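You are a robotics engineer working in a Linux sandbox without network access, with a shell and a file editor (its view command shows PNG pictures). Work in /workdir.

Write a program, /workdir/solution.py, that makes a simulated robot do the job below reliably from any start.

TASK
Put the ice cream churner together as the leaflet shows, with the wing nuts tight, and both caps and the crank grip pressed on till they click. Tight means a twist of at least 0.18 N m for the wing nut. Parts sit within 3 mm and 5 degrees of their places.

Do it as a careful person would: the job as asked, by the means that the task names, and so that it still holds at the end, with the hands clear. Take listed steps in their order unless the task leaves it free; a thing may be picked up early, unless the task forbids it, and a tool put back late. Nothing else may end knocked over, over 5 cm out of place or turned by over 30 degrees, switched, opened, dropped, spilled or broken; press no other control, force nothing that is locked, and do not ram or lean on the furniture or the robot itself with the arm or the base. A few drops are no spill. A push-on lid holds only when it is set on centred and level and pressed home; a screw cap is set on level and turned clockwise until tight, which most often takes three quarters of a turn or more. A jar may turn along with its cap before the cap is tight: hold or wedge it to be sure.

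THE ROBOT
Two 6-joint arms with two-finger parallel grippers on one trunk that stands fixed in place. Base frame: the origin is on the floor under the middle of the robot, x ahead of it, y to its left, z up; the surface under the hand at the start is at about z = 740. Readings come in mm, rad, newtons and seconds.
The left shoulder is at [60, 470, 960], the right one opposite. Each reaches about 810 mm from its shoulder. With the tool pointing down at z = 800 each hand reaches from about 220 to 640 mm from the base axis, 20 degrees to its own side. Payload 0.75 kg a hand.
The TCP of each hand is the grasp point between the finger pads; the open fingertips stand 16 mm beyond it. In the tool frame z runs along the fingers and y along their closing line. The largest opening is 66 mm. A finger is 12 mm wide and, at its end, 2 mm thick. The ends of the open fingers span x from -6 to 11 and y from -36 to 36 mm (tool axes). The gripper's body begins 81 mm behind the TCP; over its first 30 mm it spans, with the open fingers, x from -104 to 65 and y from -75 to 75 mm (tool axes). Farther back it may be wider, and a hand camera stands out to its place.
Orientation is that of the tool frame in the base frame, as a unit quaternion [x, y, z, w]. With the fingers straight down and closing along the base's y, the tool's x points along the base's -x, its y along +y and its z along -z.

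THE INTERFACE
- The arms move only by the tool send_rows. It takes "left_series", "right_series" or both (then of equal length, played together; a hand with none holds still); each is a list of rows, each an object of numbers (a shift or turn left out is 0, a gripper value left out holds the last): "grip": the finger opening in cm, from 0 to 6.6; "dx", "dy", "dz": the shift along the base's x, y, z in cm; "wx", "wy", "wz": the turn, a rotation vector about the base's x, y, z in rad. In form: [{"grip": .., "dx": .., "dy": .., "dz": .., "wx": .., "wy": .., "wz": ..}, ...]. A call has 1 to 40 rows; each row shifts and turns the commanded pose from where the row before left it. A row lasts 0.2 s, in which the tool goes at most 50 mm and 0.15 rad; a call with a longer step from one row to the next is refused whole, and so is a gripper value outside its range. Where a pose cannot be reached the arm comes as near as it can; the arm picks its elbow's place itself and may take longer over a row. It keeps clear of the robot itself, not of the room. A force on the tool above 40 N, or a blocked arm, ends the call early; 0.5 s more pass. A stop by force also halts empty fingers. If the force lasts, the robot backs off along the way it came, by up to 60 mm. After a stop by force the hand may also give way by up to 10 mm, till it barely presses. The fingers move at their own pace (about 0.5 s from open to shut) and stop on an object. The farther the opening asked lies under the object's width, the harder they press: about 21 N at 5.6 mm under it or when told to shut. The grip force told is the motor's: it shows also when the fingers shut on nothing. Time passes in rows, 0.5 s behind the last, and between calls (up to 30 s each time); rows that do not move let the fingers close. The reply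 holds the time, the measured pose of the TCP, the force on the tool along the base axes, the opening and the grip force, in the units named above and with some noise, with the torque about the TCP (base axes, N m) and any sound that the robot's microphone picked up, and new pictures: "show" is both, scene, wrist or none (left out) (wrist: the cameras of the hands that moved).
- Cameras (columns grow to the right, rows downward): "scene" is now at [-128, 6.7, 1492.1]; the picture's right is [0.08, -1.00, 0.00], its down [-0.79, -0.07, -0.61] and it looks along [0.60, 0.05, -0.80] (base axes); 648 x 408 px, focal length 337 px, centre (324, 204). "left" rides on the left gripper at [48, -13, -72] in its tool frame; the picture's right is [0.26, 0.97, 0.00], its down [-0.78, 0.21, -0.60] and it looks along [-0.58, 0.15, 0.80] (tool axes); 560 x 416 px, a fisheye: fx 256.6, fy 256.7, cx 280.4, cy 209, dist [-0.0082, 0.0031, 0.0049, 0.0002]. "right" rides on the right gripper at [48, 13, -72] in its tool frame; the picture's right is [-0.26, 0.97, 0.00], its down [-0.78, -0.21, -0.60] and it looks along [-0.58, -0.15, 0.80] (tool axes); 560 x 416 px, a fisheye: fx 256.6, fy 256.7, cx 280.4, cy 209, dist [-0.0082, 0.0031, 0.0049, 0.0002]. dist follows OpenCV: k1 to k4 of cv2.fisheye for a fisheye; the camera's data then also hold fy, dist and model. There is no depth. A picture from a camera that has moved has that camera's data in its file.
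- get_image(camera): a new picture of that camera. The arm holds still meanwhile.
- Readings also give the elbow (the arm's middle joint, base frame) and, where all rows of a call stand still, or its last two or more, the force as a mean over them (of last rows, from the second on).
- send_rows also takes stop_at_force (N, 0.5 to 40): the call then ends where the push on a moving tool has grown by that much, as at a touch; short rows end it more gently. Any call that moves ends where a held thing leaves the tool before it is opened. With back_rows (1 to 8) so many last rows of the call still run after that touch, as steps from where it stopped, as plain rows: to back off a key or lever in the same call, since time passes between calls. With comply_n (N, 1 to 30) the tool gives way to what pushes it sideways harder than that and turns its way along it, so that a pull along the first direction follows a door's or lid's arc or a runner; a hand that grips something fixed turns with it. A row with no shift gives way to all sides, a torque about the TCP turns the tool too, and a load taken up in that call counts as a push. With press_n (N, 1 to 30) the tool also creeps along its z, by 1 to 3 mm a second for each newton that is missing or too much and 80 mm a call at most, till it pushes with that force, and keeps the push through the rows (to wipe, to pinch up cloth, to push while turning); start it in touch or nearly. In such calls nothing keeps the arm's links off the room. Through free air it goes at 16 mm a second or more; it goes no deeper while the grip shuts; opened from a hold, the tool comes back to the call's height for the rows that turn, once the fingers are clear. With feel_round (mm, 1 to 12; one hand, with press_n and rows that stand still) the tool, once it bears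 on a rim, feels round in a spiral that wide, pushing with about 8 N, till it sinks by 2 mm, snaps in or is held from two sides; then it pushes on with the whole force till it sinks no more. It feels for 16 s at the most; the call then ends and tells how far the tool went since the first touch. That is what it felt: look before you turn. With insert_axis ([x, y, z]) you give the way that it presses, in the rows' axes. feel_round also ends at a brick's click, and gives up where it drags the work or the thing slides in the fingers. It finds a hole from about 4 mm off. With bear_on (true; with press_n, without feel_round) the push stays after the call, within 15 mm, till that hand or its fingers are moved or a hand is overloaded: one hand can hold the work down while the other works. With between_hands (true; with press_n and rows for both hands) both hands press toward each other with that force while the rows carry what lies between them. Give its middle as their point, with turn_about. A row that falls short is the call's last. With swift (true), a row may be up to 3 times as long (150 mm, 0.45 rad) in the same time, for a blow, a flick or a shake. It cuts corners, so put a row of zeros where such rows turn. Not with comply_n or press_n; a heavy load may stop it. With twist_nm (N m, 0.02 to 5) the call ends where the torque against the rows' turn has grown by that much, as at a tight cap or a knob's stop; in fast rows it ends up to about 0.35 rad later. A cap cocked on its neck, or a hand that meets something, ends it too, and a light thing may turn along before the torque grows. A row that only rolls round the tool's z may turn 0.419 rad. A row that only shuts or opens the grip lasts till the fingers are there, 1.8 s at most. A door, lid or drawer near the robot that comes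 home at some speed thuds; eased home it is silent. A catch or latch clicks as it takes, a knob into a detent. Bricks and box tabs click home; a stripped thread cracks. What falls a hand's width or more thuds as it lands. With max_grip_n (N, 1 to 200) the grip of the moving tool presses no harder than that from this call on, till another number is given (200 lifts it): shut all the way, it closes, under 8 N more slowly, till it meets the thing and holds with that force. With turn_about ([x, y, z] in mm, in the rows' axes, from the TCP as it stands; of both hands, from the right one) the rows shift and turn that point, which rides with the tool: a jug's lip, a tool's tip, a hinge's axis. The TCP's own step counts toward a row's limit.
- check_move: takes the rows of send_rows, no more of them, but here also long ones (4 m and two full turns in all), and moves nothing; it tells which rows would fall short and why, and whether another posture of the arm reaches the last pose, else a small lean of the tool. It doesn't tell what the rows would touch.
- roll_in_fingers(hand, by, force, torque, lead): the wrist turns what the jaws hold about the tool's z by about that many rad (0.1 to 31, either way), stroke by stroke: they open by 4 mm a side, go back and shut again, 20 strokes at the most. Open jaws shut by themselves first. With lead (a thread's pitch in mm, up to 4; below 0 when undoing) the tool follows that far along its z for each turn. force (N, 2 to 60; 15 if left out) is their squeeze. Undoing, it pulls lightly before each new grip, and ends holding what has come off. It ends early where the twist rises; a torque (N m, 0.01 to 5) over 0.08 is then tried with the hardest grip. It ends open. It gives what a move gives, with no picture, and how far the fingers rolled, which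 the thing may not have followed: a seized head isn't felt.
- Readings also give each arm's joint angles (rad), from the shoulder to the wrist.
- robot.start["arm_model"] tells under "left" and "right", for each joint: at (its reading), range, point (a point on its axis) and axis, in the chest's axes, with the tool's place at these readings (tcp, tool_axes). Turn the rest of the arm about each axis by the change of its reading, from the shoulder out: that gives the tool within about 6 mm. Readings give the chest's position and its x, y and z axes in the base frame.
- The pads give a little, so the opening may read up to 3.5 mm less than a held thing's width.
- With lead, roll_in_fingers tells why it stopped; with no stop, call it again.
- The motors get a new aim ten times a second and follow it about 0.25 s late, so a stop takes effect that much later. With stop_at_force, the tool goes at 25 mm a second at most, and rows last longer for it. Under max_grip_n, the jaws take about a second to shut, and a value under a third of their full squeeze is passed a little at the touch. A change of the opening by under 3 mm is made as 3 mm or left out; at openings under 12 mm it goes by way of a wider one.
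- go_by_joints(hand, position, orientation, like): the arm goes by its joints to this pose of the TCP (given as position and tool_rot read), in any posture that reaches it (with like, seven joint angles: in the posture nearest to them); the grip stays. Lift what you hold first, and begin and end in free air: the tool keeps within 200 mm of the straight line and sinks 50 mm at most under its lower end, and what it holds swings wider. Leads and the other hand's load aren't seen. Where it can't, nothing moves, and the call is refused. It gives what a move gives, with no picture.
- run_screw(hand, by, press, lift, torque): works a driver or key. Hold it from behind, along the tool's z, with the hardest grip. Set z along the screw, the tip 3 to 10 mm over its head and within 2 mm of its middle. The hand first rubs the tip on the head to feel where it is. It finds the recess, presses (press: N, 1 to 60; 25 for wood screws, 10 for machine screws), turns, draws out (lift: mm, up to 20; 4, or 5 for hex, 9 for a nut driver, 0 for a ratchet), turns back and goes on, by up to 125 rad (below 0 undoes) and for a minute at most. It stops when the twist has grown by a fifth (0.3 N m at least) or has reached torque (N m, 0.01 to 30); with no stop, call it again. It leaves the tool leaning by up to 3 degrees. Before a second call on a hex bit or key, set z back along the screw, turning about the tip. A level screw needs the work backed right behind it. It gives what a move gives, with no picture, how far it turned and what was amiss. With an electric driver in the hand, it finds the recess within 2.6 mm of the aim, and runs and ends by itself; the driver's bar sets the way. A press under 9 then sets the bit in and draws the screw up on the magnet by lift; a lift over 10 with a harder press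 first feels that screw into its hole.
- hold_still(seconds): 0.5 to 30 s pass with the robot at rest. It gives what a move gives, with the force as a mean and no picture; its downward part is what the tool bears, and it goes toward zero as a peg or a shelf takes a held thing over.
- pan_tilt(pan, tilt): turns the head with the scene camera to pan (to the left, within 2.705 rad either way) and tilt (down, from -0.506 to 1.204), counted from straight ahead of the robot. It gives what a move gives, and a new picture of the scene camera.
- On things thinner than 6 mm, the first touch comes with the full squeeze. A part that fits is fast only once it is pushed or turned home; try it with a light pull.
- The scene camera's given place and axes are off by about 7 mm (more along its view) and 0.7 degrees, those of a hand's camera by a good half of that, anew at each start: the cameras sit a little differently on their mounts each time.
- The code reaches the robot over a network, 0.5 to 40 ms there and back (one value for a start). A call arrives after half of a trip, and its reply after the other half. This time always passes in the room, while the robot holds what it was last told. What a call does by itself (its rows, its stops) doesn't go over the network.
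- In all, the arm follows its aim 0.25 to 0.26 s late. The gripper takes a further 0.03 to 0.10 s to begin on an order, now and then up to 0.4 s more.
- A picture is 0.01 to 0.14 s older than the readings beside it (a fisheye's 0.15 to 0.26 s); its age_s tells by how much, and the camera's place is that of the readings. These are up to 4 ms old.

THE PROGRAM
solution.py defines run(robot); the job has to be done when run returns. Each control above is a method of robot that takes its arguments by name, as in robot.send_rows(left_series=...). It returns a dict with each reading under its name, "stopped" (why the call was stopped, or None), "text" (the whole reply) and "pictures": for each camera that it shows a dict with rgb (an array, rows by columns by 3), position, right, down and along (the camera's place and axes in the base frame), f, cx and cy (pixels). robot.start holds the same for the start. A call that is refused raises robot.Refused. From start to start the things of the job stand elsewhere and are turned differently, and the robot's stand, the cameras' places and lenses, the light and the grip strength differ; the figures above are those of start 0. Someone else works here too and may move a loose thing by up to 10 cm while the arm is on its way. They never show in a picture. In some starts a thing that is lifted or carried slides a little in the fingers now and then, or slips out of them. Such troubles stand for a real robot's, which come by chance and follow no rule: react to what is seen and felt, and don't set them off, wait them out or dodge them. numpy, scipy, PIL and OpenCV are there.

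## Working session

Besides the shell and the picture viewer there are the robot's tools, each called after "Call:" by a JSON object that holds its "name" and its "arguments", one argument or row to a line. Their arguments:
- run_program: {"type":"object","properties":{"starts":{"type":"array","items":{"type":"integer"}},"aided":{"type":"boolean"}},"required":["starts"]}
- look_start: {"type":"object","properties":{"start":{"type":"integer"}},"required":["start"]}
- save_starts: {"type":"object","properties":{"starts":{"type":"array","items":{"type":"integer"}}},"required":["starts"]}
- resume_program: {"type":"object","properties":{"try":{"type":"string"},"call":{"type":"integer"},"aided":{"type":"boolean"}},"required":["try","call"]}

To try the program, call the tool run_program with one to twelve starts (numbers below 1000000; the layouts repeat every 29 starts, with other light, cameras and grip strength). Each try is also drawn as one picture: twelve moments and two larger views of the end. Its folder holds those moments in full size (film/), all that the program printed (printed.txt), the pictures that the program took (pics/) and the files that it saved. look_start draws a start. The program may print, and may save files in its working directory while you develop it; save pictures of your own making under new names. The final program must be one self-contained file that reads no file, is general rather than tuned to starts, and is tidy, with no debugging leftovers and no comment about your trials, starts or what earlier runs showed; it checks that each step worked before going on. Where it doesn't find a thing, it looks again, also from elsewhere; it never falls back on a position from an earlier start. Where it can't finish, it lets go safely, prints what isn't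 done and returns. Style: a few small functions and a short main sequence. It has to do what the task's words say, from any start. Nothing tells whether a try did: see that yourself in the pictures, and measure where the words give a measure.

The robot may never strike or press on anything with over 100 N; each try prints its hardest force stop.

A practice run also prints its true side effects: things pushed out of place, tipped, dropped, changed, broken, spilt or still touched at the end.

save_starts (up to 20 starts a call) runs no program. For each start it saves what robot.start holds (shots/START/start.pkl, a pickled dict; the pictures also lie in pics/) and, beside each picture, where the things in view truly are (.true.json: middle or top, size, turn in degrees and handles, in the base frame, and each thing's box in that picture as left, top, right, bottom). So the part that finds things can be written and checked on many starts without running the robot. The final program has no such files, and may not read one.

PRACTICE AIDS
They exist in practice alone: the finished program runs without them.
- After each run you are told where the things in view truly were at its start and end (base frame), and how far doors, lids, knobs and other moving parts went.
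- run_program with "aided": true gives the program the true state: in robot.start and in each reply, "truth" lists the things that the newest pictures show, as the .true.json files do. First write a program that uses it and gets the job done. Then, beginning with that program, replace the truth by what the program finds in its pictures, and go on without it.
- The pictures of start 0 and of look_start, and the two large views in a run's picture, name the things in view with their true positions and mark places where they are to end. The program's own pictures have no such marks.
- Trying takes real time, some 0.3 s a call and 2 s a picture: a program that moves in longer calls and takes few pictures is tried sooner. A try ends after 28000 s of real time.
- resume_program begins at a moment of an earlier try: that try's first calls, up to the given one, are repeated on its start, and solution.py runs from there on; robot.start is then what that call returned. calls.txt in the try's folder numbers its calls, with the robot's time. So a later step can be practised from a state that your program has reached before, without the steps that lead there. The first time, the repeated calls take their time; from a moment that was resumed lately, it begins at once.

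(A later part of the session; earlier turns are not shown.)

```bash
cd /workdir && cat src/job.py
```

```text
from bench import *


# ---------------------------------------------------------------- the churner

Seat = namedtuple("Seat", "base at turns entries twist")
SEATS = {  # on what a part sits and where, in how many turns, the heights at which it enters, and its play about z
    "pack": Seat("tub", (0, 0, TUB_FLOOR), 4, (78, 57), 0), "can": Seat("tub", (0, 0, TUB_FLOOR), 24, (96,), 0),
    "dasher": Seat("can", (0, 0, 4.3), 4, (110,), 0), "lid": Seat("can", (0, 0, 109), 24, (66, 36, 6), 0),
    "bridge": Seat("tub", (0, 0, POST_TOP), 2, (38, 16, 7), 0), "nut": Seat("bridge", (POST, 0, 8), 24, (), 0),
    "small gear": Seat("bridge", (0, 0, 8), 4, (30, 17), 0.1),
    "large gear": Seat("bridge", (*AXLE, 9), 1, (29, 7), 0.03), "grip": Seat("large gear", (*CRANK, 8), 24, (20,), 0),
    "black cap": Seat("bridge", (*AXLE, 30), 24, (8,), 0), "white cap": Seat("bridge", (0, 0, 29), 24, (9,), 0)}
STEPS = ["pack"] * 4 + ["can", "dasher", "lid", "bridge", "nut", "nut", "small gear", "large gear", "grip",
                        "black cap", "white cap"]
CLICKING = ("grip", "black cap", "white cap")
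BY_THE_HUB = frame((0.5, 0, 20.5), Y * np.pi)
PECKS = np.r_[[(0, 0, 0), (0, 0, 1), (0, 0, -1)], np.c_[circle(2, 5), [0, 2, -2, 1, -1]]]


def levelled(pose):
    return upright(*pose[:2, 3], yaw_of(pose), pose[2, 3])


def base_pose(bench, kind):
    base = levelled(bench.all(SEATS[kind].base)[0].pose)
    return frame(base[:3, 3], bench.all("tub")[0].pose[:3, :3]) if kind == "dasher" else base


def seats(bench, kind):
    """The poses in which a part of that kind may yet be seated."""
    base, seat = base_pose(bench, kind), SEATS[kind]
    local = [frame(seat.at) @ turn @ turned(Z, np.pi / 4 * (kind == "pack")) for turn in quarters(seat.turns)]
    if kind == "nut":
        local += [turned(Z, np.pi) @ pose for pose in local]
    taken = [thing.middle for thing in bench.all(kind) if thing.seated]
    return np.array([base @ pose for pose in local
                     if all(norm(apply(base @ pose, SHAPES[kind].middle) - middle) > 30 for middle in taken)])


def sight(bench, arm, seat):
    """Looks at a seat from both sides of the hand and from above it, and gives its corrected pose."""
    kind, views = arm.held.kind, []
    local, tool = inv(base_pose(bench, kind)) @ seat, bench.above(arm, seat @ arm.hold)
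    for side in (1, -1, 0):
        q = arm.angles(bench.above(arm, frame(tool[:3, :3] @ (-20 * abs(side), 60 * side, 0) * (1, 1, 0)) @ tool, 0))
        if leeway(q) > 0.03 or not side:
            bench.travel(arm, q)
            views.append(bench.look(arm))
    if not bench.track_churner(views) or not bench.refit(views, bench.all(SEATS[kind].base)[0], 1.5, 0.02):
        raise Lost(f"the {SEATS[kind].base} is not where it was")
    return base_pose(bench, kind) @ local


def offset(arm, seat):
    """The step from a seat to where the held thing is."""
    return gap(seat, arm.tool @ inv(arm.hold))


def poise(arm, seat, height):
    """Brings the held thing to rest exactly above its seat."""
    tool = raised(seat, height) @ arm.hold
    if abs(arm.tool[2, 3] - tool[2, 3]) > 16:
        arm.slide(raised(tool, 10))
    arm.alight(tool)
    trace("  over", height, offset(arm, seat) * DEG)


def sink(arm, seat, height):
    """Lowers the held thing to a height above its seat, helps it on if it sticks, and tells if it got there."""
    arm.slide(raised(seat, height) @ arm.hold, pace=6)
    trace("  sink", height, offset(arm, seat) * DEG, arm.reply[arm.side + "_wrist_force"])
    if offset(arm, seat)[2] > height + 3:
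        arm.press(raised(seat, offset(arm, seat)[2] - 1) @ arm.hold, 10)
        trace("  push", offset(arm, seat) * DEG)
    return offset(arm, seat)[2] < height + 3


def enter(bench, arm, seat, entry, poised):
    """Gets the held thing past an entry, pecking round about if it is held up there, and gives the seat as met."""
    for i, (x, y, turn) in enumerate(PECKS):
        tried = nudged(seat, np.array([x, y, 0, 0, 0, turn * SEATS[arm.held.kind].twist]))
        if i:
            bench.look(arm)
        if i or poised:
            poise(arm, tried, entry + 4)
        if sink(arm, tried, entry - 6):
            return nudged(seat, gap(seat, tried) * (0, 0, 0, 0, 0, 1))
    raise Trouble(f"the {arm.held.kind} does not go in")


def sink_home(bench, arm, seat):
    """Lowers the held thing onto its seat, and tells if a picture shows it there."""
    sink(arm, seat, -0.5)
    bench.look(arm)
    trace("  home", offset(arm, seat) * DEG)
    return offset(arm, seat)[2] < 3 and norm(offset(arm, seat)[:2]) < 5 and norm(offset(arm, seat)[3:5]) < 0.1


def click(arm, seat):
    """Presses the held thing down till it clicks."""
    for force in (14, 20, 26, 32, 36):
        if "snap" in arm.heard or "click" in arm.heard:
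            return
        arm.press(raised(seat, offset(arm, seat)[2] - 1) @ arm.hold, force)
        trace("  press", force, offset(arm, seat) * DEG, arm.heard)
    raise Trouble(f"the {arm.held.kind} does not click")


def start_nut(bench, arm, seat):
    """Sets the held nut on its stud and gives it half a turn."""
    seat = seat @ turned(Z, arm.angles(seat @ arm.hold)[5] + 1.6)
    for _ in range(4):
        poise(arm, seat, 12)
        arm.slide(raised(seat, 3) @ arm.hold, pace=6)
        arm.roll(np.pi)
        bench.look(arm)
        trace("  started", offset(arm, seat)[:3])
        if 3.5 < offset(arm, seat)[2] < 6.8:
            return seat @ frame(Z * 5, Z * offset(arm, seat)[5])
        arm.roll(-np.pi)
    raise Trouble("the nut does not take")


def stroke(bench, arm, nut):
    """Takes a started nut by its hub, gives it up to half a turn, and tells if it is tight."""
    tool = upright(*nut.pose[:2, 3], yaw_of(nut.pose), TABLE + POST_TOP + 8) @ BY_THE_HUB
    tool = tool @ turned(Z, np.pi * np.round((-1.3 - arm.angles(tool)[5]) / np.pi))
    if norm(gap(tool, arm.tool)[:3]) > 12:
        bench.hover(arm, tool)
        arm.grip(46)
        arm.slide(raised(tool, 10))
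    else:
        arm.grip(46)
        arm.roll(arm.angles(tool)[5] - arm.aim[5])
    arm.alight(tool, 1.5, 2)
    arm.grip(0, max_grip_n=200)
    if arm.opening < 8:
        nut.seated = arm.opening > 3.5
        raise Lost("the nut is not on its stud")
    if arm.opening > 26:
        nut.pose = nut.pose @ turned(Z, np.pi / 2)
        return False
    arm.roll(1.55 - arm.aim[5], 0.2, twist_nm=0.22)
    trace("  stroke", arm.q[5], arm.opening, arm.reply[arm.side + "_moment"][2], gap(tool, arm.tool)[:3])
    if arm.stopped:
        arm.roll(0.6, 0.04, twist_nm=0.25)
        trace("  proof", arm.q[5], arm.reply[arm.side + "_moment"][2], arm.stopped)
        nut.tight = bool(arm.stopped)
    nut.pose = upright(*nut.pose[:2, 3], yaw_of(arm.tool @ inv(BY_THE_HUB)), TABLE + POST_TOP + 8)
    if nut.tight:
        bench.release(arm)
        bench.track_churner([arm.look()])
    elif norm(gap(tool, arm.tool)[:2]) > 2.5:
        arm.grip(46)
        bench.track_churner([arm.look()])
    return nut.tight


def insert(bench, arm, seat):
    """Brings the held part home on its seat, lets go of it and checks that it sits there."""
    thing, seat, arm.heard = arm.held, sight(bench, arm, seat), ""
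    if thing.kind == "large gear":
        seat = seat @ turned(Z, -wrap(yaw_of(inv(seat) @ bench.all("small gear")[0].pose), np.pi / 6) * 12 / 32)
    for i, entry in enumerate(SEATS[thing.kind].entries):
        seat = enter(bench, arm, seat, entry, i == 0)
    if thing.kind == "nut":
        seat, thing.arm = start_nut(bench, arm, seat), arm
    elif thing.kind in CLICKING:
        arm.slide(seat @ arm.hold, pace=6)
        click(arm, seat)
    elif not any(sink_home(bench, arm, seat) for _ in range(2)):
        raise Trouble(f"the {thing.kind} does not go home")
    bench.release(arm)
    thing.pose, thing.seated, view = seat, True, arm.look()
    bench.track_churner([view])
    bench.refit([view], thing, 1.5, 0.2 if thing.kind == "nut" else 0.05)


def carry(bench, things, goals, reserved=()):
    """Takes one of the things to a goal, or to a spot on the way there."""
    thing, way = min(((t, route(bench.arms, bench.table, t, bench.others(t), goals, reserved)) for t in things),
                     key=lambda pair: pair[1].cost)
    trace("carry", bench.robot.n, thing.kind, way.arm.side, way.cost, thing.middle)
    if way.cost == np.inf:
        raise Lost(f"there is no way to take the {thing.kind}")
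    bench.pick(way.arm, thing, way.grasp)
    place = best_place(way.arm, thing, way.arm.hold, way.arm.opening + 11, bench.relief(thing), way)
    if place is None:
        raise Trouble(f"the {thing.kind} sits askew in the fingers")
    if place < len(goals):
        insert(bench, way.arm, goals[place])
    else:
        bench.set_down(way.arm, way.places[place])


def place_tub(bench):
    """Makes one move toward having the tub where both arms reach it, and tells if it is there."""
    tub = bench.all("tub")[0]
    site, blockers = work_site(bench.arms, bench.table, tub, bench.others(tub))
    trace("site", site[:2, 3], yaw_of(site), [t.kind for t in blockers])
    if blockers:
        lane = [Thing("tub", nudged(tub.pose, gap(tub.pose, site) * k / 4)) for k in range(1, 4)]
        carry(bench, blockers, np.zeros((0, 4, 4)), lane + churner_at(site))
    elif norm(gap(tub.pose, site)) > 1:
        bench.drag(tub, site)
    else:
        return True


def fit_part(bench, kind):
    """Makes one move toward having one more part of a kind seated, and tells if that is done."""
    for nut in bench.all("nut"):
        if nut.seated and not nut.tight:
            return any(stroke(bench, nut.arm, nut) for _ in range(18))
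    loose = [thing for thing in bench.all(kind) if not thing.seated]
    if not loose:
        raise Lost(f"no {kind} is to be seen")
    carry(bench, loose, seats(bench, kind))
    return kind != "nut" and any(thing.seated for thing in loose)


def persist(bench, move, *arguments):
    """Repeats a move till it tells that its step is done, and picks up the pieces after each trouble."""
    lost = False
    for _ in range(14):
        try:
            if lost:
                bench.take_stock()
            lost = False
            if move(bench, *arguments):
                return True
        except Trouble as trouble:
            print(f"Trying again: {trouble}.")
            lost = isinstance(trouble, Lost)
            bench.clear_hands()
    return False


def run(robot):
    bench, left = Bench(robot), list(STEPS)
    watch(bench)  # DEV
    if persist(bench, place_tub):
        while left and persist(bench, fit_part, left[0]):
            left.pop(0)
            keep(bench, f"s{len(STEPS) - len(left) - 1}")  # DEV
    with suppress(Trouble):
        bench.clear_hands()
        for arm in bench.arms:
            bench.travel(arm, arm.home())
    print(f"Not done: fitting the {', '.join(left)}." if left else "The churner is put together.")
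```

```bash
cd /workdir && cat src/bench.py
```

```text
from plan import *
from tune import *


# ---------------------------------------------------------------- handling things

LIFT = np.array([0, -1, 0, 0, 1, 0])
SEEN = 0.38  # the least share of its edges that a picture has to show for a thing to count as there
DEG = np.repeat([1, 57.3], 3)  # DEV


def trace(*words):  # DEV
    print(*[np.round(w, 2) if isinstance(w, (float, np.ndarray, np.floating)) else w for w in words], flush=True)  # DEV


class Bench:
    """The two arms, the table and the things on it, as far as they are known."""

    def __init__(self, robot):
        self.robot, self.arms = robot, [Arm(robot, side) for side in SIDES]
        scene, views = tour(robot, self.arms, Arm.glide)
        self.table, self.things = understand(self.arms, scene, views)
        self.head, self.rounds = scene.pose, 0

    def all(self, kind):
        return [thing for thing in self.things if thing.kind == kind]

    def others(self, thing):
        return [other for other in self.things if other is not thing]

    def relief(self, but=None):
        return Relief(self.table, self.others(but))

    def take_stock(self):
        """Looks the whole table over again, and finds anew whatever is no longer where it was."""
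        self.rounds += 1
        scene, views = tour(self.robot, self.arms, self.travel, self.rounds)
        scene.pose, self.table.bare = self.head, np.maximum(self.table.bare, Table(views).bare)
        tub = find([scene] + views, self.table, "tub", [], [STANDING]) or self.all("tub")[0]
        self.track_churner(best_views(views, tub, 4), [tub.pose @ turn for turn in quarters(2)])
        kept = [t for t in self.things if t.seated or t.kind == "tub" or settle(views, t, self.things, 2, 0.05) and t.plain]
        trace("stock", [(t.kind, float(round(t.score, 2))) for t in self.things if not t.seated and t.kind != "tub"])
        self.things = find_all([scene] + views, self.table, KINDS, list(kept), fallen=True)
        for thing in self.things[len(kept):]:
            orient(best_views(views, thing, 6), thing, solids(self.things, thing))
            trace("  found", thing.kind, thing.score, thing.middle, lean_of(thing.pose))

    def bulk(self, arm):
        """Points all over the hand and what it holds, in the tool's frame."""
        load = apply(inv(arm.hold), arm.held.shape.points[::9]) if arm.held else np.zeros((0, 3))
        return np.r_[BODY, finger_points(arm.opening)[0], load]

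    def above(self, arm, tool, least=25):
        """The pose straight above a tool pose in which the hand is clear of everything near it."""
        return raised(tool, max(least, 14 - self.relief(arm.held).room(carried(tool, self.bulk(arm)), 20)))

    def travel(self, arm, goal):
        """Goes to a posture, as high as it takes to pass over everything, with the other arm out of the way."""
        for other in self.arms:
            if other is not arm and abs(other.q - other.home()).max() > 0.2 and abs(goal - arm.home()).max() > 0.2:
                self.travel(other, other.home())
        relief, bulk, goal = self.relief(arm.held), self.bulk(arm), np.clip(goal, LOWEST, HIGHEST)

        def room(lift):
            path = np.linspace(arm.q, goal, 30) + LIFT * lift
            return relief.room(carried(np.array([arm.pose(q) for q in path]), bulk), 20).min()

        lift = next((lift for lift in np.arange(0, 0.6, 0.04) if room(lift) > 8 + 60 * min(lift, 0.2)), 0.6)
        stops = [np.clip(q + LIFT * lift, LOWEST, HIGHEST) for q in (arm.q, goal)]
        arm.glide(*stops * bool(lift), goal)

    def hover(self, arm, tool, least=25):
        self.travel(arm, arm.angles(self.above(arm, tool, least)))

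    def rise(self, arm):
        arm.slide(self.above(arm, arm.tool))

    def look(self, arm, *holds):
        """Takes a picture, measures in it how the held thing sits in the fingers, and blanks that thing out."""
        view = arm.look()
        if arm.held:
            self.measure_hold(arm, view, [arm.hold, *holds])
            for solid in arm.held.shape.solids:
                view.cover(apply(arm.held.pose, solid.ends[:, 0]), 3)
        return view

    def measure_hold(self, arm, view, holds):
        thing, fits = arm.held, []
        near = [t for t in self.others(thing) if norm(t.middle - view.tool[:3, 3]) < 170]
        for doubt in (1, 3):
            for pose in (view.tool @ inv(hold) for hold in holds):
                spread = np.kron(np.eye(2), view.tool[:3, :3]) @ np.diag([2, 1, 2, 0.06, 0.1, 0.06]) * doubt
                spread = about(apply(view.tool, PINCH) - pose[:3, 3]) @ spread
                fits.append(Fit(view, thing.shape, pose, spread, solids(near)))
            best = max(fits, key=lambda fit: fit.score)
            if best.score > 0.55:
                break
        trace("  hold", self.robot.n, best.score, gap(view.tool @ inv(holds[0]), best.pose) * DEG, arm.opening)
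        if best.score < SEEN:
            raise Lost(f"the {thing.kind} is not seen in the fingers")
        thing.pose = best.pose
        orient([view], thing)
        arm.hold = inv(thing.pose) @ view.tool

    def refit(self, views, thing, shift=3.0, swing=0.08):
        """Corrects the pose of a thing by close views, and tells whether they show it."""
        spread = np.c_[thing.freedom(shift, swing), camera_spread(views[0], thing.pose, 0.6, 0.002)]
        held = [arm.held for arm in self.arms]
        fit = Fit(views, thing.shape, thing.pose, spread, solids([t for t in self.things if t not in held], thing))
        trace("  see", self.robot.n, thing.kind, fit.score, gap(thing.pose, fit.pose) * DEG)
        if fit.score > SEEN:
            thing.pose = fit.pose
        return fit.score > SEEN

    def track_churner(self, views, hints=()):
        """Corrects the pose of the tub and of all the parts seated in it, and tells whether the views show it."""
        tub = self.all("tub")[0]
        parts = [thing for thing in self.things if thing.seated or thing is tub]
        group = Shape(*[Placed(solid, inv(tub.pose) @ t.pose) for t in parts for solid in t.shape.solids], spacing=3)
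        fits = []
        for pose, doubt in [(tub.pose, 1), (tub.pose, 3)] + [(hint, 2) for hint in hints]:
            if not any(fit.score > 0.48 for fit in fits):
                spread = np.c_[tub.freedom(4, 0.06) * doubt, camera_spread(views[0], pose, 0.3, 0.001)]
                fits.append(Fit(views, group, pose, spread))
        best = max(fits, key=lambda fit: fit.score)
        trace("  churner", best.score, gap(tub.pose, best.pose) * DEG, len(fits))
        if best.score < 0.33:
            return False
        shift = upright(*best.pose[:2, 3], yaw_of(best.pose)) @ inv(tub.pose)
        for part in parts:
            part.pose = shift @ part.pose
        return True

    def seize(self, arm, thing, grasp):
        """Looks at a thing from close by and shuts the fingers on it."""
        grasps = grasps_for(thing.kind)
        arm.grip(OPEN)
        self.hover(arm, thing.pose @ grasps.poses[grasp], 35)
        view, expected = arm.look(), thing.pose
        if not self.refit([view], thing) and not self.refit([view], thing, 8, 0.25):
            raise Lost(f"the {thing.kind} is not where it was")
        orient([view], thing, solids(self.things, thing))
        if norm(gap(expected, thing.pose) * np.repeat([1, 40], 3)) > 8:
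            raise Trouble(f"the {thing.kind} lies otherwise than thought")
        tool, width = thing.pose @ grasps.poses[grasp], grasps.widths[grasp]
        if thing.kind == "nut" and lean_of(thing.pose) > 0.7:
            tool = raised(tool, TABLE - apply(tool, finger_points(width)[0])[:, 2].min())
        arm.grip(grasps.openings[grasp])
        arm.slide(raised(tool, 12))
        arm.alight(tool, 1.2)
        miss = gap(tool, arm.tool)  # DEV
        arm.grip(0, max_grip_n=6 if thing.kind == "nut" and width > 15 else 200)
        trace("  shut", arm.opening, grasps.widths[grasp], miss[:3], arm.reply[arm.side + "_grip_force"])
        if not max(width - 4.5, 0.5) < arm.opening < width + 4:
            arm.grip(grasps.openings[grasp])
            raise Trouble(f"the fingers missed the {thing.kind}")
        arm.held, arm.hold, thing.origin = thing, inv(thing.pose) @ arm.tool, thing.pose

    def pick(self, arm, thing, grasp):
        self.seize(arm, thing, grasp)
        self.rise(arm)
        self.look(arm, grasps_for(thing.kind).squared[grasp])

    def release(self, arm):
        if arm.held:
            arm.held.pose, arm.held = arm.tool @ inv(arm.hold), None
        arm.grip(arm.opening + 11)
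        self.rise(arm)
        arm.grip(OPEN)

    def lay(self, arm, pose):
        thing, tool = arm.held, pose @ arm.hold
        arm.slide(raised(tool, 12))
        arm.alight(raised(tool, 1.5), 2)
        arm.slide(raised(tool, -2))
        self.release(arm)
        if lean_of(pose) < 0.7 and thing.kind != "bridge":
            thing.pose = upright(*thing.pose[:2, 3], yaw_of(thing.pose))

    def set_down(self, arm, pose):
        """Stands the held thing on the table."""
        thing = arm.held
        self.hover(arm, pose @ arm.hold)
        self.look(arm)
        self.lay(arm, pose)
        if not self.refit([arm.look()], thing):
            raise Lost(f"the {thing.kind} did not stay as it was set down")

    def clear_hands(self):
        """Puts back what the hands still hold, and lifts them clear."""
        for arm in self.arms:
            if arm.opening < 0.5:
                arm.held = None
            if arm.held and arm.held.kind != "tub":
                with suppress(Trouble):
                    self.rise(arm)
                    self.hover(arm, arm.held.origin @ arm.hold)
                    self.lay(arm, arm.held.origin)
            if arm.held or arm.opening < OPEN - 2:
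                with suppress(Trouble):
                    self.release(arm)

    def drag(self, tub, site):
        """Slides the tub toward a site by its wall, as far as one hold reaches."""
        grasps, relief = grasps_for("tub"), self.relief(tub)
        stages = np.array([nudged(tub.pose, gap(tub.pose, site) * share) for share in np.linspace(0, 1, 11)])
        own = grasps.own_costs(self.table, tub.pose, grasps.poses)
        costs = np.maximum.accumulate(grasps.efforts(self.arms, stages, grasps.poses, own, relief))
        rolls = np.stack([arm.angles(stages[:, None] @ grasps.poses)[..., 5] for arm in self.arms], 1)
        costs[abs(rolls - rolls[0]) > 3] = np.inf
        costs = costs - 1.0 * np.arange(11)[:, None, None]
        last, arm, grasp = np.unravel_index(costs.argmin(), costs.shape)
        trace("drag", last, arm, costs.min() + last)
        arm = self.arms[arm]
        self.seize(arm, tub, grasp)
        start, step = tub.pose, gap(tub.pose, stages[last])
        count = int(max(norm(step[:3]) / 9, norm(step[3:]) / 0.06)) + 2
        arm.follow([arm.angles(nudged(start, step * share) @ arm.hold) for share in eased(count)])
        trace("  dragged", gap(stages[last] @ arm.hold, arm.tool))
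        self.release(arm)
        tub.pose = upright(*tub.pose[:2, 3], yaw_of(tub.pose))
        if not self.refit([arm.look()], tub, 6, 0.15):
            raise Lost("the tub did not follow the hand")
```

```bash
cd /workdir && cat src/arm.py src/kine.py src/hand.py src/parts.py
```

```text
from fit import *
from hand import *


# ---------------------------------------------------------------- one arm

STICKING = np.array([4.4, 11, 8, 3.5, 1.5, 6.5]) * 1e-3
STIFFNESS = np.array([70, 250, 230, 45, 70, 30]) * 1e3
OPEN = 66.0


class Trouble(Exception):
    """A step did not go as planned, and has to be begun anew."""


class Lost(Trouble):
    """Something may no longer be where it was thought to be."""


def read_joints(reply, side):
    """The joint angles, sharpened with the finer reading of the tool's place."""
    q = np.array(reply[side + "_joint angles"])[[0, 1, 3, 4, 5, 6]]
    q = q * np.where([1, 0, 0, 1, 0, 1], -SIDES[side], 1)
    tool = frame(reply[side + "_position"], Rotation.from_quat(reply[side + "_tool_rot"]).as_matrix())
    weights = np.repeat([20, 1700], 3)
    system = np.r_[jacobian(side, q) * weights[:, None], np.eye(6) * 1500]
    return q + np.linalg.lstsq(system, np.r_[gap(forward(side, q), tool) * weights, np.zeros(6)], rcond=None)[0]


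def eased(count):
    return (1 - np.cos(np.arange(1, count + 1) * np.pi / count)) / 2


class Arm:
    """Moves one arm by its true tool pose, making up for its joints' offsets, sag and friction."""

    def __init__(self, robot, side):
        self.robot, self.side = robot, side
        self.mount, self.trim, self.held, self.hold = camera_mount(side), np.zeros(6), None, None
        self.heard = ""
        self.correct(np.zeros(12))
        self.note(robot.start)
        self.resync()

    def correct(self, errors):
        """Takes on the offsets of the six joints and the step by which the arm's base is off."""
        self.errors, self.offsets = errors, errors[:6]
        self.base = nudged(frame(shoulder(self.side)), errors[6:]) @ frame(-shoulder(self.side))

    def note(self, reply):
        self.reply, self.q, self.opening = reply, read_joints(reply, self.side), reply[self.side + "_opening"]
        self.stopped = reply.get("stopped") or ("out of reach" if "out of reach" in reply["text"] else None)
        self.heard += reply["text"].partition("heard:")[2]
        if self.stopped:
            self.aim, self.synced = self.q, False

    def resync(self):
        """Makes the commanded pose a known one again."""
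        self.aim, self.synced = self.q + self.sag(self.q), True
        tool = forward(self.side, self.aim)
        with suppress(self.robot.Refused):
            self.note(self.robot.go_by_joints(hand=self.side, position=list(tool[:3, 3]),
                                              orientation=list(Rotation.from_matrix(tool[:3, :3]).as_quat())))

    def pose(self, q):
        return self.base @ forward(self.side, q + self.offsets)

    def angles(self, tools):
        return backward(self.side, inv(self.base) @ tools) - self.offsets

    @property
    def tool(self):
        return self.pose(self.q)

    def sag(self, q):
        reach = UPPER[2] * np.sin(q[1]) + UPPER[0] * np.cos(q[1])
        return self.trim - np.array([0, 10 + reach / 20, 10, 0, 3, 0]) * 1e-3

    def send(self, aims, grip=None, **options):
        poses = [forward(self.side, q) for q in [self.aim, *aims]]
        rows = []
        for start, end, turn in zip(poses, poses[1:], np.diff([self.aim, *aims], axis=0)):
            step = gap(start, end)
            count = int(max(norm(step[:3]) / 48, norm(step[3:]) / (0.145 if turn[:5].any() else 0.41))) + 1
            rows += [dict(zip(("dx", "dy", "dz", "wx", "wy", "wz"), step * np.repeat([0.1, 1], 3) / count))] * count
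        if grip is not None:
            rows[0] = {**rows[0], "grip": np.clip(grip, 0, OPEN) / 10}
        self.aim = aims[-1]
        for start in range(0, len(rows), 40):
            self.note(self.robot.send_rows(**{self.side + "_series": rows[start:start + 40]}, **options))
            if self.stopped and "torque grew" not in self.stopped:
                raise Lost(self.stopped)

    def follow(self, path, **options):
        """Goes through the postures, leading each joint by its friction, and ends with the joints slack."""
        aims, at, way = [], self.q, np.zeros(6)
        for q in path:
            moves = abs(q - at) > 3e-3
            way, at = np.where(moves, np.sign(q - at), way), np.where(moves, q, at)
            aims.append(q + self.sag(q) + way * STICKING)
        self.send(aims + [aims[-1], path[-1] + self.sag(path[-1])], **options)

    def alight(self, tool, within=0.8, tries=4):
        """Comes down exactly on a tool pose: every joint arrives moving, so that its friction is known."""
        goal = self.angles(tool)
        moves = jacobian(self.side, goal + self.offsets)[:3]
        rise = np.array([5, 0, -8, 0, 0, 6]) * 1e-3
        rise[[1, 3, 4]] = np.linalg.solve(moves[:, [1, 3, 4]], 8 * Z - moves @ rise)
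        lead = np.sign(rise) * STICKING
        for _ in range(tries):
            end = goal + self.sag(goal) - lead
            self.send([end + (rise + 2 * lead) * share for share in (1.3, 1.3, 0.9, 0.6, 0.35, 0.2, 0.1, 0)])
            miss = gap(self.tool, tool)
            self.trim += np.clip(goal - self.q, -0.015, 0.015) * 0.5
            if norm(miss[:3] * (1, 1, 0.4)) < within:
                return

    def glide(self, *goals):
        """Goes by the joints from posture to posture."""
        if not self.synced:
            self.resync()
        path = []
        for start, goal in zip((self.q, *goals), goals):
            poses = [forward(self.side, q) for q in np.linspace(start, goal, 9)]
            steps = np.array([gap(a, b) for a, b in zip(poses, poses[1:])]).reshape(8, 2, 3)
            count = int((np.linalg.norm(steps, axis=2) * 8 / (24, 0.075)).max()) + 2
            path += [start + (goal - start) * share for share in eased(count)]
        self.follow(path)

    def slide(self, tool, pace=12.0, **options):
        """Goes straight to a tool pose, by about pace mm a row."""
        start = self.tool
        step = gap(start, tool)
        count = int(max(norm(step[:3]) / pace, norm(step[3:]) / 0.06)) + 1
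        self.follow([self.angles(nudged(start, step * share)) for share in eased(count)], **options)

    def press(self, tool, force):
        """Pushes straight down at a tool pose, then eases off."""
        q = self.angles(tool)
        rest, push = q + self.sag(q), -jacobian(self.side, q + self.offsets)[2] * force / STIFFNESS
        self.send([rest + push * share for share in (0.15, 0.3, 0.45, 0.6, 0.75, 0.9, 1, 1, 1, 1, 0.7, 0.4, 0.15)])

    def roll(self, angle, pace=0.4, **options):
        """Turns the last joint alone."""
        count = int(abs(angle) / pace) + 1
        self.send([self.aim + np.eye(6)[5] * angle * (k + 1) / count for k in range(count)], **options)

    def grip(self, opening, **options):
        self.send([self.aim] * 2, grip=opening, **options)

    def look(self):
        self.send([self.aim], show="wrist")
        view = View(self.reply["pictures"][self.side], self.tool @ self.mount)
        mask_fingers(view, self.mount, self.opening)
        view.arm, view.q, view.tool = self, self.q, self.tool
        return view

    def over(self, heading, radius, height, tilt=0.0, roll=0.0, aside=0.0):
        """The posture that holds the tool so far out from the shoulder; headings count away from the middle."""
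        s = SIDES[self.side]
        at = (*(shoulder(self.side)[:2] + polar(radius, heading * s)), height)
        return self.angles(tool_pose(at, (heading + aside) * s, tilt, roll * s))

    def home(self):
        return self.over(0.3, 260, 1080)
from geom import *


# ---------------------------------------------------------------- kinematics

SIDES = {"left": 1, "right": -1}
UPPER, FORE, HAND = np.array([59.55, 0, 300]), 300.0, 199.75
LOWEST = np.array([-2.6, -1.5, 0.40, -2.0, 0.15, -2.95])
HIGHEST = np.array([2.6, 1.24, 2.9, 2.0, 2.1, 2.95])


def shoulder(side):
    return np.array([60, 470 * SIDES[side], 960.0])


def links(side, q):
    """The frames of the six joints and of the tool."""
    steps = ((shoulder(side), Z, q[0]), (0 * X, Y, q[1]), (UPPER, Y, q[2] - np.pi / 2), (0 * X, X, q[3]),
             (FORE * X, Y, q[4]), (0 * X, X, q[5]), (HAND * X, Y, np.pi / 2))
    frames = [np.eye(4)]
    for at, axis, angle in steps:
        frames.append(frames[-1] @ frame(at, axis * angle))
    return frames[1:]


def forward(side, q):
    return links(side, q)[-1]


def jacobian(side, q):
    *joints, tool = links(side, q)
    axes = [joint[:3, i] for joint, i in zip(joints, (2, 1, 1, 0, 1, 0))]
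    return np.array([np.r_[np.cross(a, tool[:3, 3] - j[:3, 3]), a] for a, j in zip(axes, joints)]).T


def backward(side, tools):
    """The joint angles for one tool pose or an array of them, with the elbow up and the wrist bent down."""
    x, y, z = np.moveaxis(tools[..., :3, 3] - HAND * tools[..., :3, 2] - shoulder(side), -1, 0)
    upper, crank, span = norm(UPPER), np.arctan2(UPPER[0], UPPER[2]), np.sqrt(x * x + y * y + z * z)
    lift = np.arccos(np.clip((upper ** 2 + span ** 2 - FORE ** 2) / (2 * upper * span), -1, 1))
    fold = np.arccos(np.clip((upper ** 2 + FORE ** 2 - span ** 2) / (2 * upper * FORE), -1, 1))
    q = [np.arctan2(y, x), np.arctan2(np.hypot(x, y), z) - lift - crank, np.pi - fold + crank]
    c0, s0, c, s = np.cos(q[0]), np.sin(q[0]), np.sin(q[1] + q[2]), -np.cos(q[1] + q[2])
    forearm = np.moveaxis([[c0 * c, s0 * c, -s], [-s0, c0, 0 * s], [c0 * s, s0 * s, c]], (0, 1), (-2, -1))
    m = forearm @ tools[..., :3, :3]
    return np.stack(q + [np.arctan2(m[..., 1, 2], -m[..., 2, 2]), np.arccos(np.clip(m[..., 0, 2], -1, 1)),
                         np.arctan2(m[..., 0, 1], -m[..., 0, 0])], -1)


def leeway(q):
    """How far a posture is from the nearest joint limit (rad, below zero if beyond it)."""
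    return np.minimum(q - LOWEST, HIGHEST - q).min(-1)


def tool_pose(at, heading, tilt=0.0, roll=0.0):
    """The tool pointing down, tilted toward the heading, then rolled about its own axis."""
    return frame(at, Z * heading) @ turned(Y, np.pi - tilt) @ turned(Z, roll)


def heading_to(side, point):
    return np.arctan2(point[1] - shoulder(side)[1], point[0] - shoulder(side)[0])
from shapes import *
from kine import *


# ---------------------------------------------------------------- the hand (tool frame)

PINCH = np.array([2.7, 0, 13.0])
WEDGE = [(7.6, 0, 16.7), (-2.1, 0, 16.5), (-27.4, 6.9, -53.2), (17.2, 5.6, -35), (7.6, 1.7, 16.7),
         (-2.1, 1.7, 16.5), (17.7, 24.7, -35), (-27.4, 24, -53.2)]
KNUCKLE = [(x, y, z) for y in (6, 26.5) for x, z in
           ((17.5, -36), (24, -45), (25.5, -52), (22, -58), (18, -81), (-22, -81), (-27.4, -56))]


def camera_mount(side):
    s = SIDES[side]
    axes = np.array([[0.2565 * s, 0.9666, 0], [-0.7757, 0.2057 * s, -0.5966], [-0.5766, 0.1531 * s, 0.8025]])
    return frame((48.3, -12.8 * s, -72.1), Rotation.from_matrix(axes.T).as_matrix())


def both_fingers(corners, opening):
    return [(np.array(corners) + Y * opening / 2) * (1, s, 1) for s in (1, -1)]


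@cache
def fingers(opening, piece=tuple(WEDGE)):
    return Shape(*[Hull(corners) for corners in both_fingers(piece, opening)], spacing=1.2)


def mask_fingers(view, mount, opening):
    """Marks the pixels that show the fingers as not clear."""
    for piece in (WEDGE, KNUCKLE):
        points = fingers(round(opening), tuple(piece)).points
        for finger in (points[points[:, 1] >= 0], points[points[:, 1] <= 0]):
            view.cover(apply(view.pose @ inv(mount), finger))
from shapes import *


# ---------------------------------------------------------------- the parts (mm, each standing as it is fitted)

POST, POST_TOP, TUB_FLOOR = 90.0, 150.0, 11.7
AXLE, CRANK = np.array([0, -55.4]), np.array([29.0, 0])


def pin(radius, low, high, at=(0, 0), taper=4.0):
    return spun((0, low), (radius, low), (radius, high - taper), (0.45 * radius, high), (0, high), at=at)


def teeth(count, tip, root, phase=0.0):
    flank = [(root, 2.1), ((root + tip) / 2, 1.8), (tip, 0.8)]
    corners = [(r, -w) for r, w in flank] + flank[::-1]
    return [polar(r, phase + 2 * np.pi * k / count + w / r) for k in range(count) for r, w in corners]


def square(half):
    return [(half, half), (-half, half), (-half, -half), (half, -half)]


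def quarters(count=4):
    return [turned(Z, 2 * np.pi * k / count) for k in range(count)]


ARC = np.radians(np.linspace(-39.5, 39.5, 13))
WING = [(6.9, 2.6), (13, 6), (17, 16.2), (14.9, 20), (9.8, 19), (5.8, 11.8)]
SHAPES = {
    "tub": Shape(
        spun((0, 0), (78, 0), (78, 13), (78.6, 13), (78.6, 23), (78, 23), (78, 64.5), (78.6, 64.5), (78.6, 74.5),
             (78, 74.5), (78, 89.5), (69.7, 89.5), (69.7, TUB_FLOOR), (0, TUB_FLOOR)),
        spun((43, TUB_FLOOR), (45, TUB_FLOOR), (45, 18), (43, 18)),
        *[box(51, 69.7, -1.8, 1.8, TUB_FLOOR, 68.5, turn) for turn in quarters()],
        *[box(78, 100, -11, 11, 49, 85.5, turn) for turn in quarters(2)],
        *[rod(7, 85.5, POST_TOP, (x, 0)) for x in (POST, -POST)],
        *[pin(2.9, POST_TOP, 166, (x, 0), 2.5) for x in (POST, -POST)], spacing=2.5),
    "pack": Shape(Solid(np.r_[polar(67, ARC), polar(46, ARC[::-1])], (0, 96)), rod(5, 96, 99, (56.4, 0)), spacing=2),
    "can": Shape(spun((0, 0), (42, 0), (42, 115), (41, 115), (41, 1.5), (0, 1.5)), spacing=2),
    "dasher": Shape(
        rod(5, 0, 141), Solid(square(3), (141, 159)), pin(2.4, 159, 172, taper=2.3),
        *[box(29.5, 38, -1.5, 1.5, 0, 88.2, turn) for turn in quarters()],
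        *[box(5, 29.5, -1.5, 1.5, low, high, turn) for turn in quarters()
          for low, high in ((0, 6.7), (39.7, 48), (81.3, 88.2))]),
    "lid": Shape(spun((5.4, 0), (40, 0), (40, 6), (44, 6), (44, 10), (12.7, 10), (12.7, 26), (5.4, 26))),
    "bridge": Shape(
        Solid([(-103, 17), (-103, -17), (-15, -17), (-15, -69.5), (15, -69.5), (15, -17), (103, -17), (103, 17)],
              (0, 8)),
        rod(8, 8, 9, AXLE), pin(4, 9, 38, AXLE), mark(circle(5.4), 8),
        *[mark(circle(3.4, at=(x, 0)), 8) for x in (POST, -POST)], spacing=1.2),
    "large gear": Shape(Solid(teeth(32, 42, 36.9, np.pi / 32), (0, 8)), rod(10.5, 8, 20), mark(circle(4.2), 20),
                        pin(2.9, 8, 28, CRANK), spacing=1.2),
    "small gear": Shape(Solid(teeth(12, 17, 12), (0, 8)), rod(9.5, 8, 20), mark(square(3.2), 20), spacing=0.8),
    "nut": Shape(spun((3.2, 0), (7.4, 0), (6.1, 11.2), (3.2, 11.2)),
                 *[Solid(WING, (-1.6, 1.6), turn @ turned(X, np.pi / 2)) for turn in quarters(2)], spacing=0.7),
    "grip": Shape(spun((3, 0), (9.5, 0), (9.5, 43), (7.5, 45), (0, 45), (0, 20), (3, 20)), spacing=1),
    "black cap": Shape(rod(8.8, 0, 16, tip=2), spacing=0.8),
    "white cap": Shape(rod(7.5, 0, 16, tip=2), spacing=0.8),
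    "rest": Shape(*[box(48.7, 61, -30, 30, 0, 12.5, turn) for turn in quarters(2)], box(-49, 49, -8.4, 8.4, 0, 3)),
}
```

```bash
cd /workdir && cat src/plan.py
```

```text
from things import *
from arm import *


# ---------------------------------------------------------------- room to move

def skin(x0, x1, y0, y1, z0, z1):
    axes = [np.linspace(a, b, int((b - a) / 17) + 2) for a, b in ((x0, x1), (y0, y1), (z0, z1))]
    points = np.stack(np.meshgrid(*axes), -1).reshape(-1, 3)
    return points[((points == (x0, y0, z0)) | (points == (x1, y1, z1))).any(1)]


BODY = np.r_[skin(-28, 28, -76, 76, -125, -78), skin(-108, -45, -28, 28, -150, -85),
             skin(30, 66, -30, 30, -110, -70), skin(-40, 40, -40, 40, -280, -150)]
DECK = (180, 850)  # how far ahead and how high up the hands keep off the robot's own deck
FINGER = np.r_[Shape(Hull(WEDGE), spacing=5).points, WEDGE, KNUCKLE]


def finger_points(opening):
    finger = FINGER + Y * np.reshape(opening, (-1, 1, 1)) / 2
    return np.concatenate([finger, finger * (1, -1, 1)], 1)


def carried(poses, points):
    return np.float32(points) @ np.float32(poses[..., :3, :3]).swapaxes(-1, -2) + np.float32(poses[..., None, :3, 3])


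def raised(poses, height):
    return frame(Z * height) @ poses


class Relief:
    """How high things stand all over the table."""

    CELL = 1.5

    def __init__(self, table, things):
        leaflet = cv2.dilate(np.minimum(np.cumsum(table.leaflet, 0) * CELL * 1.8, 265), np.ones((3, 3)))
        fixed = np.where(GROUND[..., 0] < DECK[0], DECK[1], TABLE + leaflet)
        self.heights = cv2.resize(np.float32(fixed), None, fx=CELL / self.CELL, fy=CELL / self.CELL)
        for thing in things:
            points = apply(thing.pose, np.r_[thing.shape.points, thing.shape.filling])
            np.maximum.at(self.heights.ravel(), self.cells(points), np.float32(points[:, 2]))
        self.widened = {}

    def cells(self, points):
        rows, columns = (np.clip((points[..., i] - GROUND[0, 0, i]) / self.CELL + 0.5, 0, size - 1).astype(np.int32)
                         for i, size in enumerate(self.heights.shape))
        return rows * self.heights.shape[1] + columns

    def room(self, points, margin):
        """How far the lowest of the points is above everything within the margin around it."""
        if margin not in self.widened:
            disc = cv2.getStructuringElement(cv2.MORPH_ELLIPSE, (round(margin / self.CELL) * 2 + 1,) * 2)
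            self.widened[margin] = cv2.dilate(self.heights, disc)
        return (points[..., 2] - self.widened[margin].take(self.cells(points))).min(-1)

    def crowding(self, tools, openings, roomy=5):
        """The cost of having the hand at these poses: infinite where it would touch something."""
        body, fingers = carried(tools, BODY), carried(tools, finger_points(openings))
        fits = (self.room(body, 10) > 3) & (self.room(fingers, 1.5) > -0.5)
        return np.where(fits, 0.4 * (self.room(body, 20) < 10) + 0.6 * (self.room(fingers, roomy) < -0.5), np.inf)


def strain(arm, tools, rise):
    """The cost of the postures for these tool poses: infinite if the arm cannot also rise from there."""
    spare = np.minimum(leeway(arm.angles(tools)), leeway(arm.angles(raised(tools, rise))))
    tilt = np.arccos(np.clip(-tools[..., 2, 2], -1, 1))
    return np.where((spare > 0.04) & (tilt < 1.25), tilt ** 2 + 0.08 / np.maximum(spare, 0.04), np.inf)


# ---------------------------------------------------------------- grasps

AROUND = np.radians(np.arange(0, 360, 10))
RISES = {"tub": 90, "pack": 120, "can": 135, "dasher": 140, "lid": 90}


Pinch = namedtuple("Pinch", "frame width cost askew", defaults=(0.0, (0, 0, 0)))


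def pinches(kind):
    """Where a thing may be pinched (y is the closing line), and how far askew the fingers may come at it."""
    def across(point, bearing):
        return frame(point, Z * (bearing - np.pi / 2))

    def around(height, width):
        return [Pinch(across(Z * height, bearing), width) for bearing in AROUND[:18]]

    def wall(radius, height, width):
        return [Pinch(across((*polar(radius, bearing), height), bearing), width) for bearing in AROUND]

    def end_to_end(height, length):
        return [Pinch(frame((0, 2 * up, height), X * up * np.pi / 2), length, 3, (lean, 0, askew))
                for up in (1, -1) for lean in (0, -0.12, 0.12) for askew in (0, -0.25, 0.25)]

    slants = np.arange(-2, 3) * 0.3
    return {
        "tub": wall(74, 70, 9), "can": wall(41.5, 103, 2), "dasher": around(130, 10), "lid": around(19, 25.4),
        "pack": [Pinch(across((*polar(56.5, along), 88 - 8 * abs(lean)), along), 21, 4 * abs(along), (lean, 0, askew))
                 for along in (0, -0.25, 0.25) for lean in slants for askew in slants],
        "bridge": [Pinch(across(point, bearing), width, cost, (0, 0, askew)) for askew in (0, -0.25, 0.25)
                   for point, bearing, width, cost in (((0, -27, 7), 0, 30, 0), ((25, 0, 7), np.pi / 2, 34, 1),
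                                                       ((-25, 0, 7), np.pi / 2, 34, 1))],
        "large gear": around(15, 21), "small gear": around(15, 19), "grip": around(26, 19) + end_to_end(22.5, 45),
        "black cap": around(9.5, 17.6), "white cap": around(9.5, 15),
        "nut": [Pinch(across((0, y, 15), 0), 34, 1) for y in (1.2, -1.2)] + end_to_end(10, 20)
        + [Pinch(across((x, 0, 7.5), np.pi / 2), 14) for x in (2.2, -2.2)]}[kind]


class Grasps:
    """All the ways to hold a kind of thing: the tool's pose in its frame, before and after the fingers square it."""

    def __init__(self, kind):
        self.kind = kind
        tilts = np.radians(np.arange(-180, 180, 5 if kind in ("nut", "bridge") else 10))
        turns = [turned(Y, tilt) @ flip @ frame(-PINCH) for flip in quarters(2) for tilt in tilts]
        rows = [(p.frame @ frame(turn=p.askew) @ turn, p.frame @ turn, p.width, p.cost, norm(p.askew))
                for p in pinches(kind) for turn in turns]
        self.poses, self.squared, self.widths, costs, askew = map(np.array, zip(*rows))
        self.costs, self.openings = costs + 7 * askew, np.minimum(self.widths + 12 + 30 * askew, OPEN)
        coaxial = (self.squared[:, 2, 2] < -0.999) & (np.hypot(*self.squared[:, :2, 3].T) < 0.6) & (self.widths < 15)
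        self.final = np.where(coaxial | (kind != "nut"), 0, np.inf)

    def own_costs(self, table, pose, holds):
        """What each grasp costs with only the thing itself and the table top in the way."""
        pose = frame((400, 0, pose[2, 3]), pose[:3, :3])
        tools, costs = pose @ holds, np.full(len(holds), np.inf)
        down = (tools[:, 2, 2] < -0.3) & (abs((pose @ self.squared)[:, 2, 1]) < 0.4)
        costs[down] = Relief(table, [Thing(self.kind, pose)]).crowding(tools[down], self.openings[down], 3)
        return costs + self.costs

    def efforts(self, arms, poses, holds, own, relief=None):
        """The cost of each grasp by each arm, for the thing at each of the poses."""
        tools = poses[:, None] @ holds[np.isfinite(own)]
        costs = np.full((len(poses), len(arms), len(own)), np.inf)
        costs[..., np.isfinite(own)] = np.stack([strain(a, tools, RISES.get(self.kind, 70)) for a in arms], 1)
        costs += own
        for chunk in np.array_split(np.argwhere(np.isfinite(costs)), 1 + costs.size // 6000) if relief else ():
            pose, _, grasp = chunk.T
            costs[tuple(chunk.T)] += relief.crowding(poses[pose] @ holds[grasp], self.openings[grasp])
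        return costs


grasps_for = cache(Grasps)


# ---------------------------------------------------------------- routes

REGRASP = 4.0
Route = namedtuple("Route", "cost arm grasp places costs")


def free_spots(table, thing, others, stance, count=350):
    """Poses on the table, in the given stance, where there is room for the thing, with their costs."""
    free = np.uint8(table.vacant).copy()
    for other in others:
        outline = cv2.convexHull(np.float32(apply(other.pose, other.shape.points)[:, 1::-1] - GROUND[0, 0, ::-1]))
        cv2.fillConvexPoly(free, np.int32(outline / CELL), 0)
    space = cv2.distanceTransform(free, cv2.DIST_L2, 5) * CELL
    tries = np.random.default_rng(0).uniform((250, -1, 0), (660, 1, 2 * np.pi), (3000, 3))
    tries[:, 1] *= 200 + 380 * tries[:, 1] ** 4
    middle = frame(apply(stance, thing.shape.middle) * (-1, -1, 0)) @ stance
    spots = np.array([upright(*spot, 0) @ middle for spot in tries])
    room = on_plan(space, carried(spots, thing.shape.filling[:80])).min(1)
    spots, room = spots[room > 22][:count], room[room > 22][:count]
    return spots, np.maximum(55 - room, 0) / 20


def pick_costs(arms, table, thing, relief):
    """What it costs each arm to pick a thing up by each grasp."""
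    grasps = grasps_for(thing.kind)
    own = grasps.own_costs(table, thing.pose, grasps.poses)
    return grasps.efforts(arms, thing.pose[None], grasps.poses, own, relief)[0]


def route(arms, table, thing, others, goals, reserved=()):
    """The best way to take a thing toward one of its goals, setting it down on the way if need be."""
    grasps, relief = grasps_for(thing.kind), Relief(table, others)
    picks, standing = pick_costs(arms, table, thing, relief), grasps.own_costs(table, upright(0, 0), grasps.squared)
    puts = grasps.efforts(arms, goals, grasps.squared, standing + grasps.final, relief).min(0, initial=np.inf)
    relief, places, costs = Relief(table, [*others, *reserved]), [goals], [np.zeros(len(goals))]
    totals, stances = picks + puts, [upright(0, 0)]
    if lean_of(thing.pose) > 0.7:
        stances += [thing.pose] + [upright(0, 0, z=TABLE + 2) @ turned(X, a) for a in (-0.25, 0.25)
                                   if thing.kind == "nut"]
    puts = np.minimum(puts, 6 * REGRASP)
    for stance in stances:
        spots, fees = free_spots(table, thing, [*others, *reserved], stance)
        fees += REGRASP + 3 * min(lean_of(stance), 1)
        onward = 6 * REGRASP
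        if totals.min() > picks.min() + fees.min(initial=np.inf):
            own = grasps.own_costs(table, stance, grasps.squared)
            own[(picks.min(0) > picks.min() + 5) & (grasps.costs > 1.5)] = np.inf
            there = grasps.efforts(arms, spots, grasps.squared, own, relief)
            for _ in range(2):
                onward = (there + puts).min((1, 2))
                detours = (there + (fees + onward)[:, None, None]).min(0)
                puts = np.minimum(puts, detours)
            totals = np.minimum(totals, picks + detours)
        places.append(spots)
        costs.append(fees + onward)
    arm, grasp = np.unravel_index(totals.argmin(), totals.shape)
    costs[0] += grasps.final[grasp]
    return Route(totals.min(), arms[arm], grasp, np.concatenate(places), np.concatenate(costs))


def best_place(arm, thing, hold, opening, relief, way):
    """The index of the place on a route that suits the way the thing is now held, or None."""
    tools = way.places @ hold
    costs = way.costs + strain(arm, tools, RISES.get(thing.kind, 70))
    costs[np.isfinite(costs)] += relief.crowding(tools[np.isfinite(costs)], opening)
    return costs.argmin() if np.isfinite(costs.min()) else None


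def distance_to(starts, ends, points):
    """How near each stretch on the table comes to the points."""
    along, offsets = (ends - starts)[:, None], points[:, :2] - starts[:, None]
    shares = np.clip((offsets * along).sum(2) / np.maximum((along * along).sum(2), 1), 0, 1)
    return np.linalg.norm(offsets - shares[..., None] * along, axis=2).min(1)


def churner_at(site):
    """The room that the churner takes up there, whichever way round its bridge goes."""
    return [Thing("tub", site)] + [Thing("bridge", raised(site, POST_TOP) @ turn) for turn in quarters(2)]


def work_site(arms, table, tub, others):
    """Where the tub should stand for both arms to work on it, and the things that are in its way there."""
    here = np.r_[tub.pose[:2, 3], yaw_of(tub.pose)]
    sites = lattice((280, -150, here[2] - 1.5), (480, 200, here[2] - 1), 10).reshape(-1, 3)
    sites = np.r_[[here], np.concatenate([sites + Z * turn for turn in np.arange(0, 3.1, 0.15)])]
    shoulders = np.array([shoulder(side)[:2] for side in SIDES])[:, None]
    studs = np.array([np.linalg.norm(sites[:, :2] + polar(post, sites[:, 2]) - shoulders, axis=2)
                      for post in (POST, -POST)])
    middle = np.linalg.norm(sites[:, :2] - shoulders, axis=2)
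    costs = (np.maximum(studs.min(1).max(0) - 510, 0) / 15) ** 2 + (np.maximum(middle - 520, 0) ** 2).sum(0) / 45 ** 2
    nut_side = int(sum(t.middle[1] for t in others if t.kind == "nut") < 0)
    costs += np.clip(studs[:, nut_side].max(0) - 515, 0, 25) / 2
    costs += 100 * (on_plan(cv2.distanceTransform(table.open, cv2.DIST_L2, 5), sites[None])[0] * CELL < 85)
    costs[1:] += 3 + np.linalg.norm(sites[1:] - here, axis=1) / 150 + abs(sites[1:, 2] - here[2])
    starts = np.broadcast_to(here[:2], (len(sites), 2))
    blocks = np.array([distance_to(starts, sites[:, :2], apply(t.pose, t.shape.filling[:40])) < 112 for t in others])
    blocks[:, 0] = False

    def easy(thing, around):
        return pick_costs(arms, table, thing, Relief(table, around)).min() < 3

    fees = [100 if t.kind in ("rest", "bridge") else 2.5 + 8 * (not easy(t, [tub])) for t in others]
    checked = set()
    while (best := (costs + fees @ blocks).argmin()) not in checked:
        checked.add(best)
        site, alike = upright(*sites[best]), np.linalg.norm((sites - sites[best]) * (1, 1, 60), axis=1) < 16
        for i, thing in enumerate(others):
            if thing.kind != "rest" and norm(thing.middle[:2] - site[:2, 3]) < 200 and not blocks[i, best]:
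                blocks[i, alike] |= not easy(thing, churner_at(site)) and easy(thing, [])
    return upright(*sites[best]), [t for t, block in zip(others, blocks[:, best]) if block]
```

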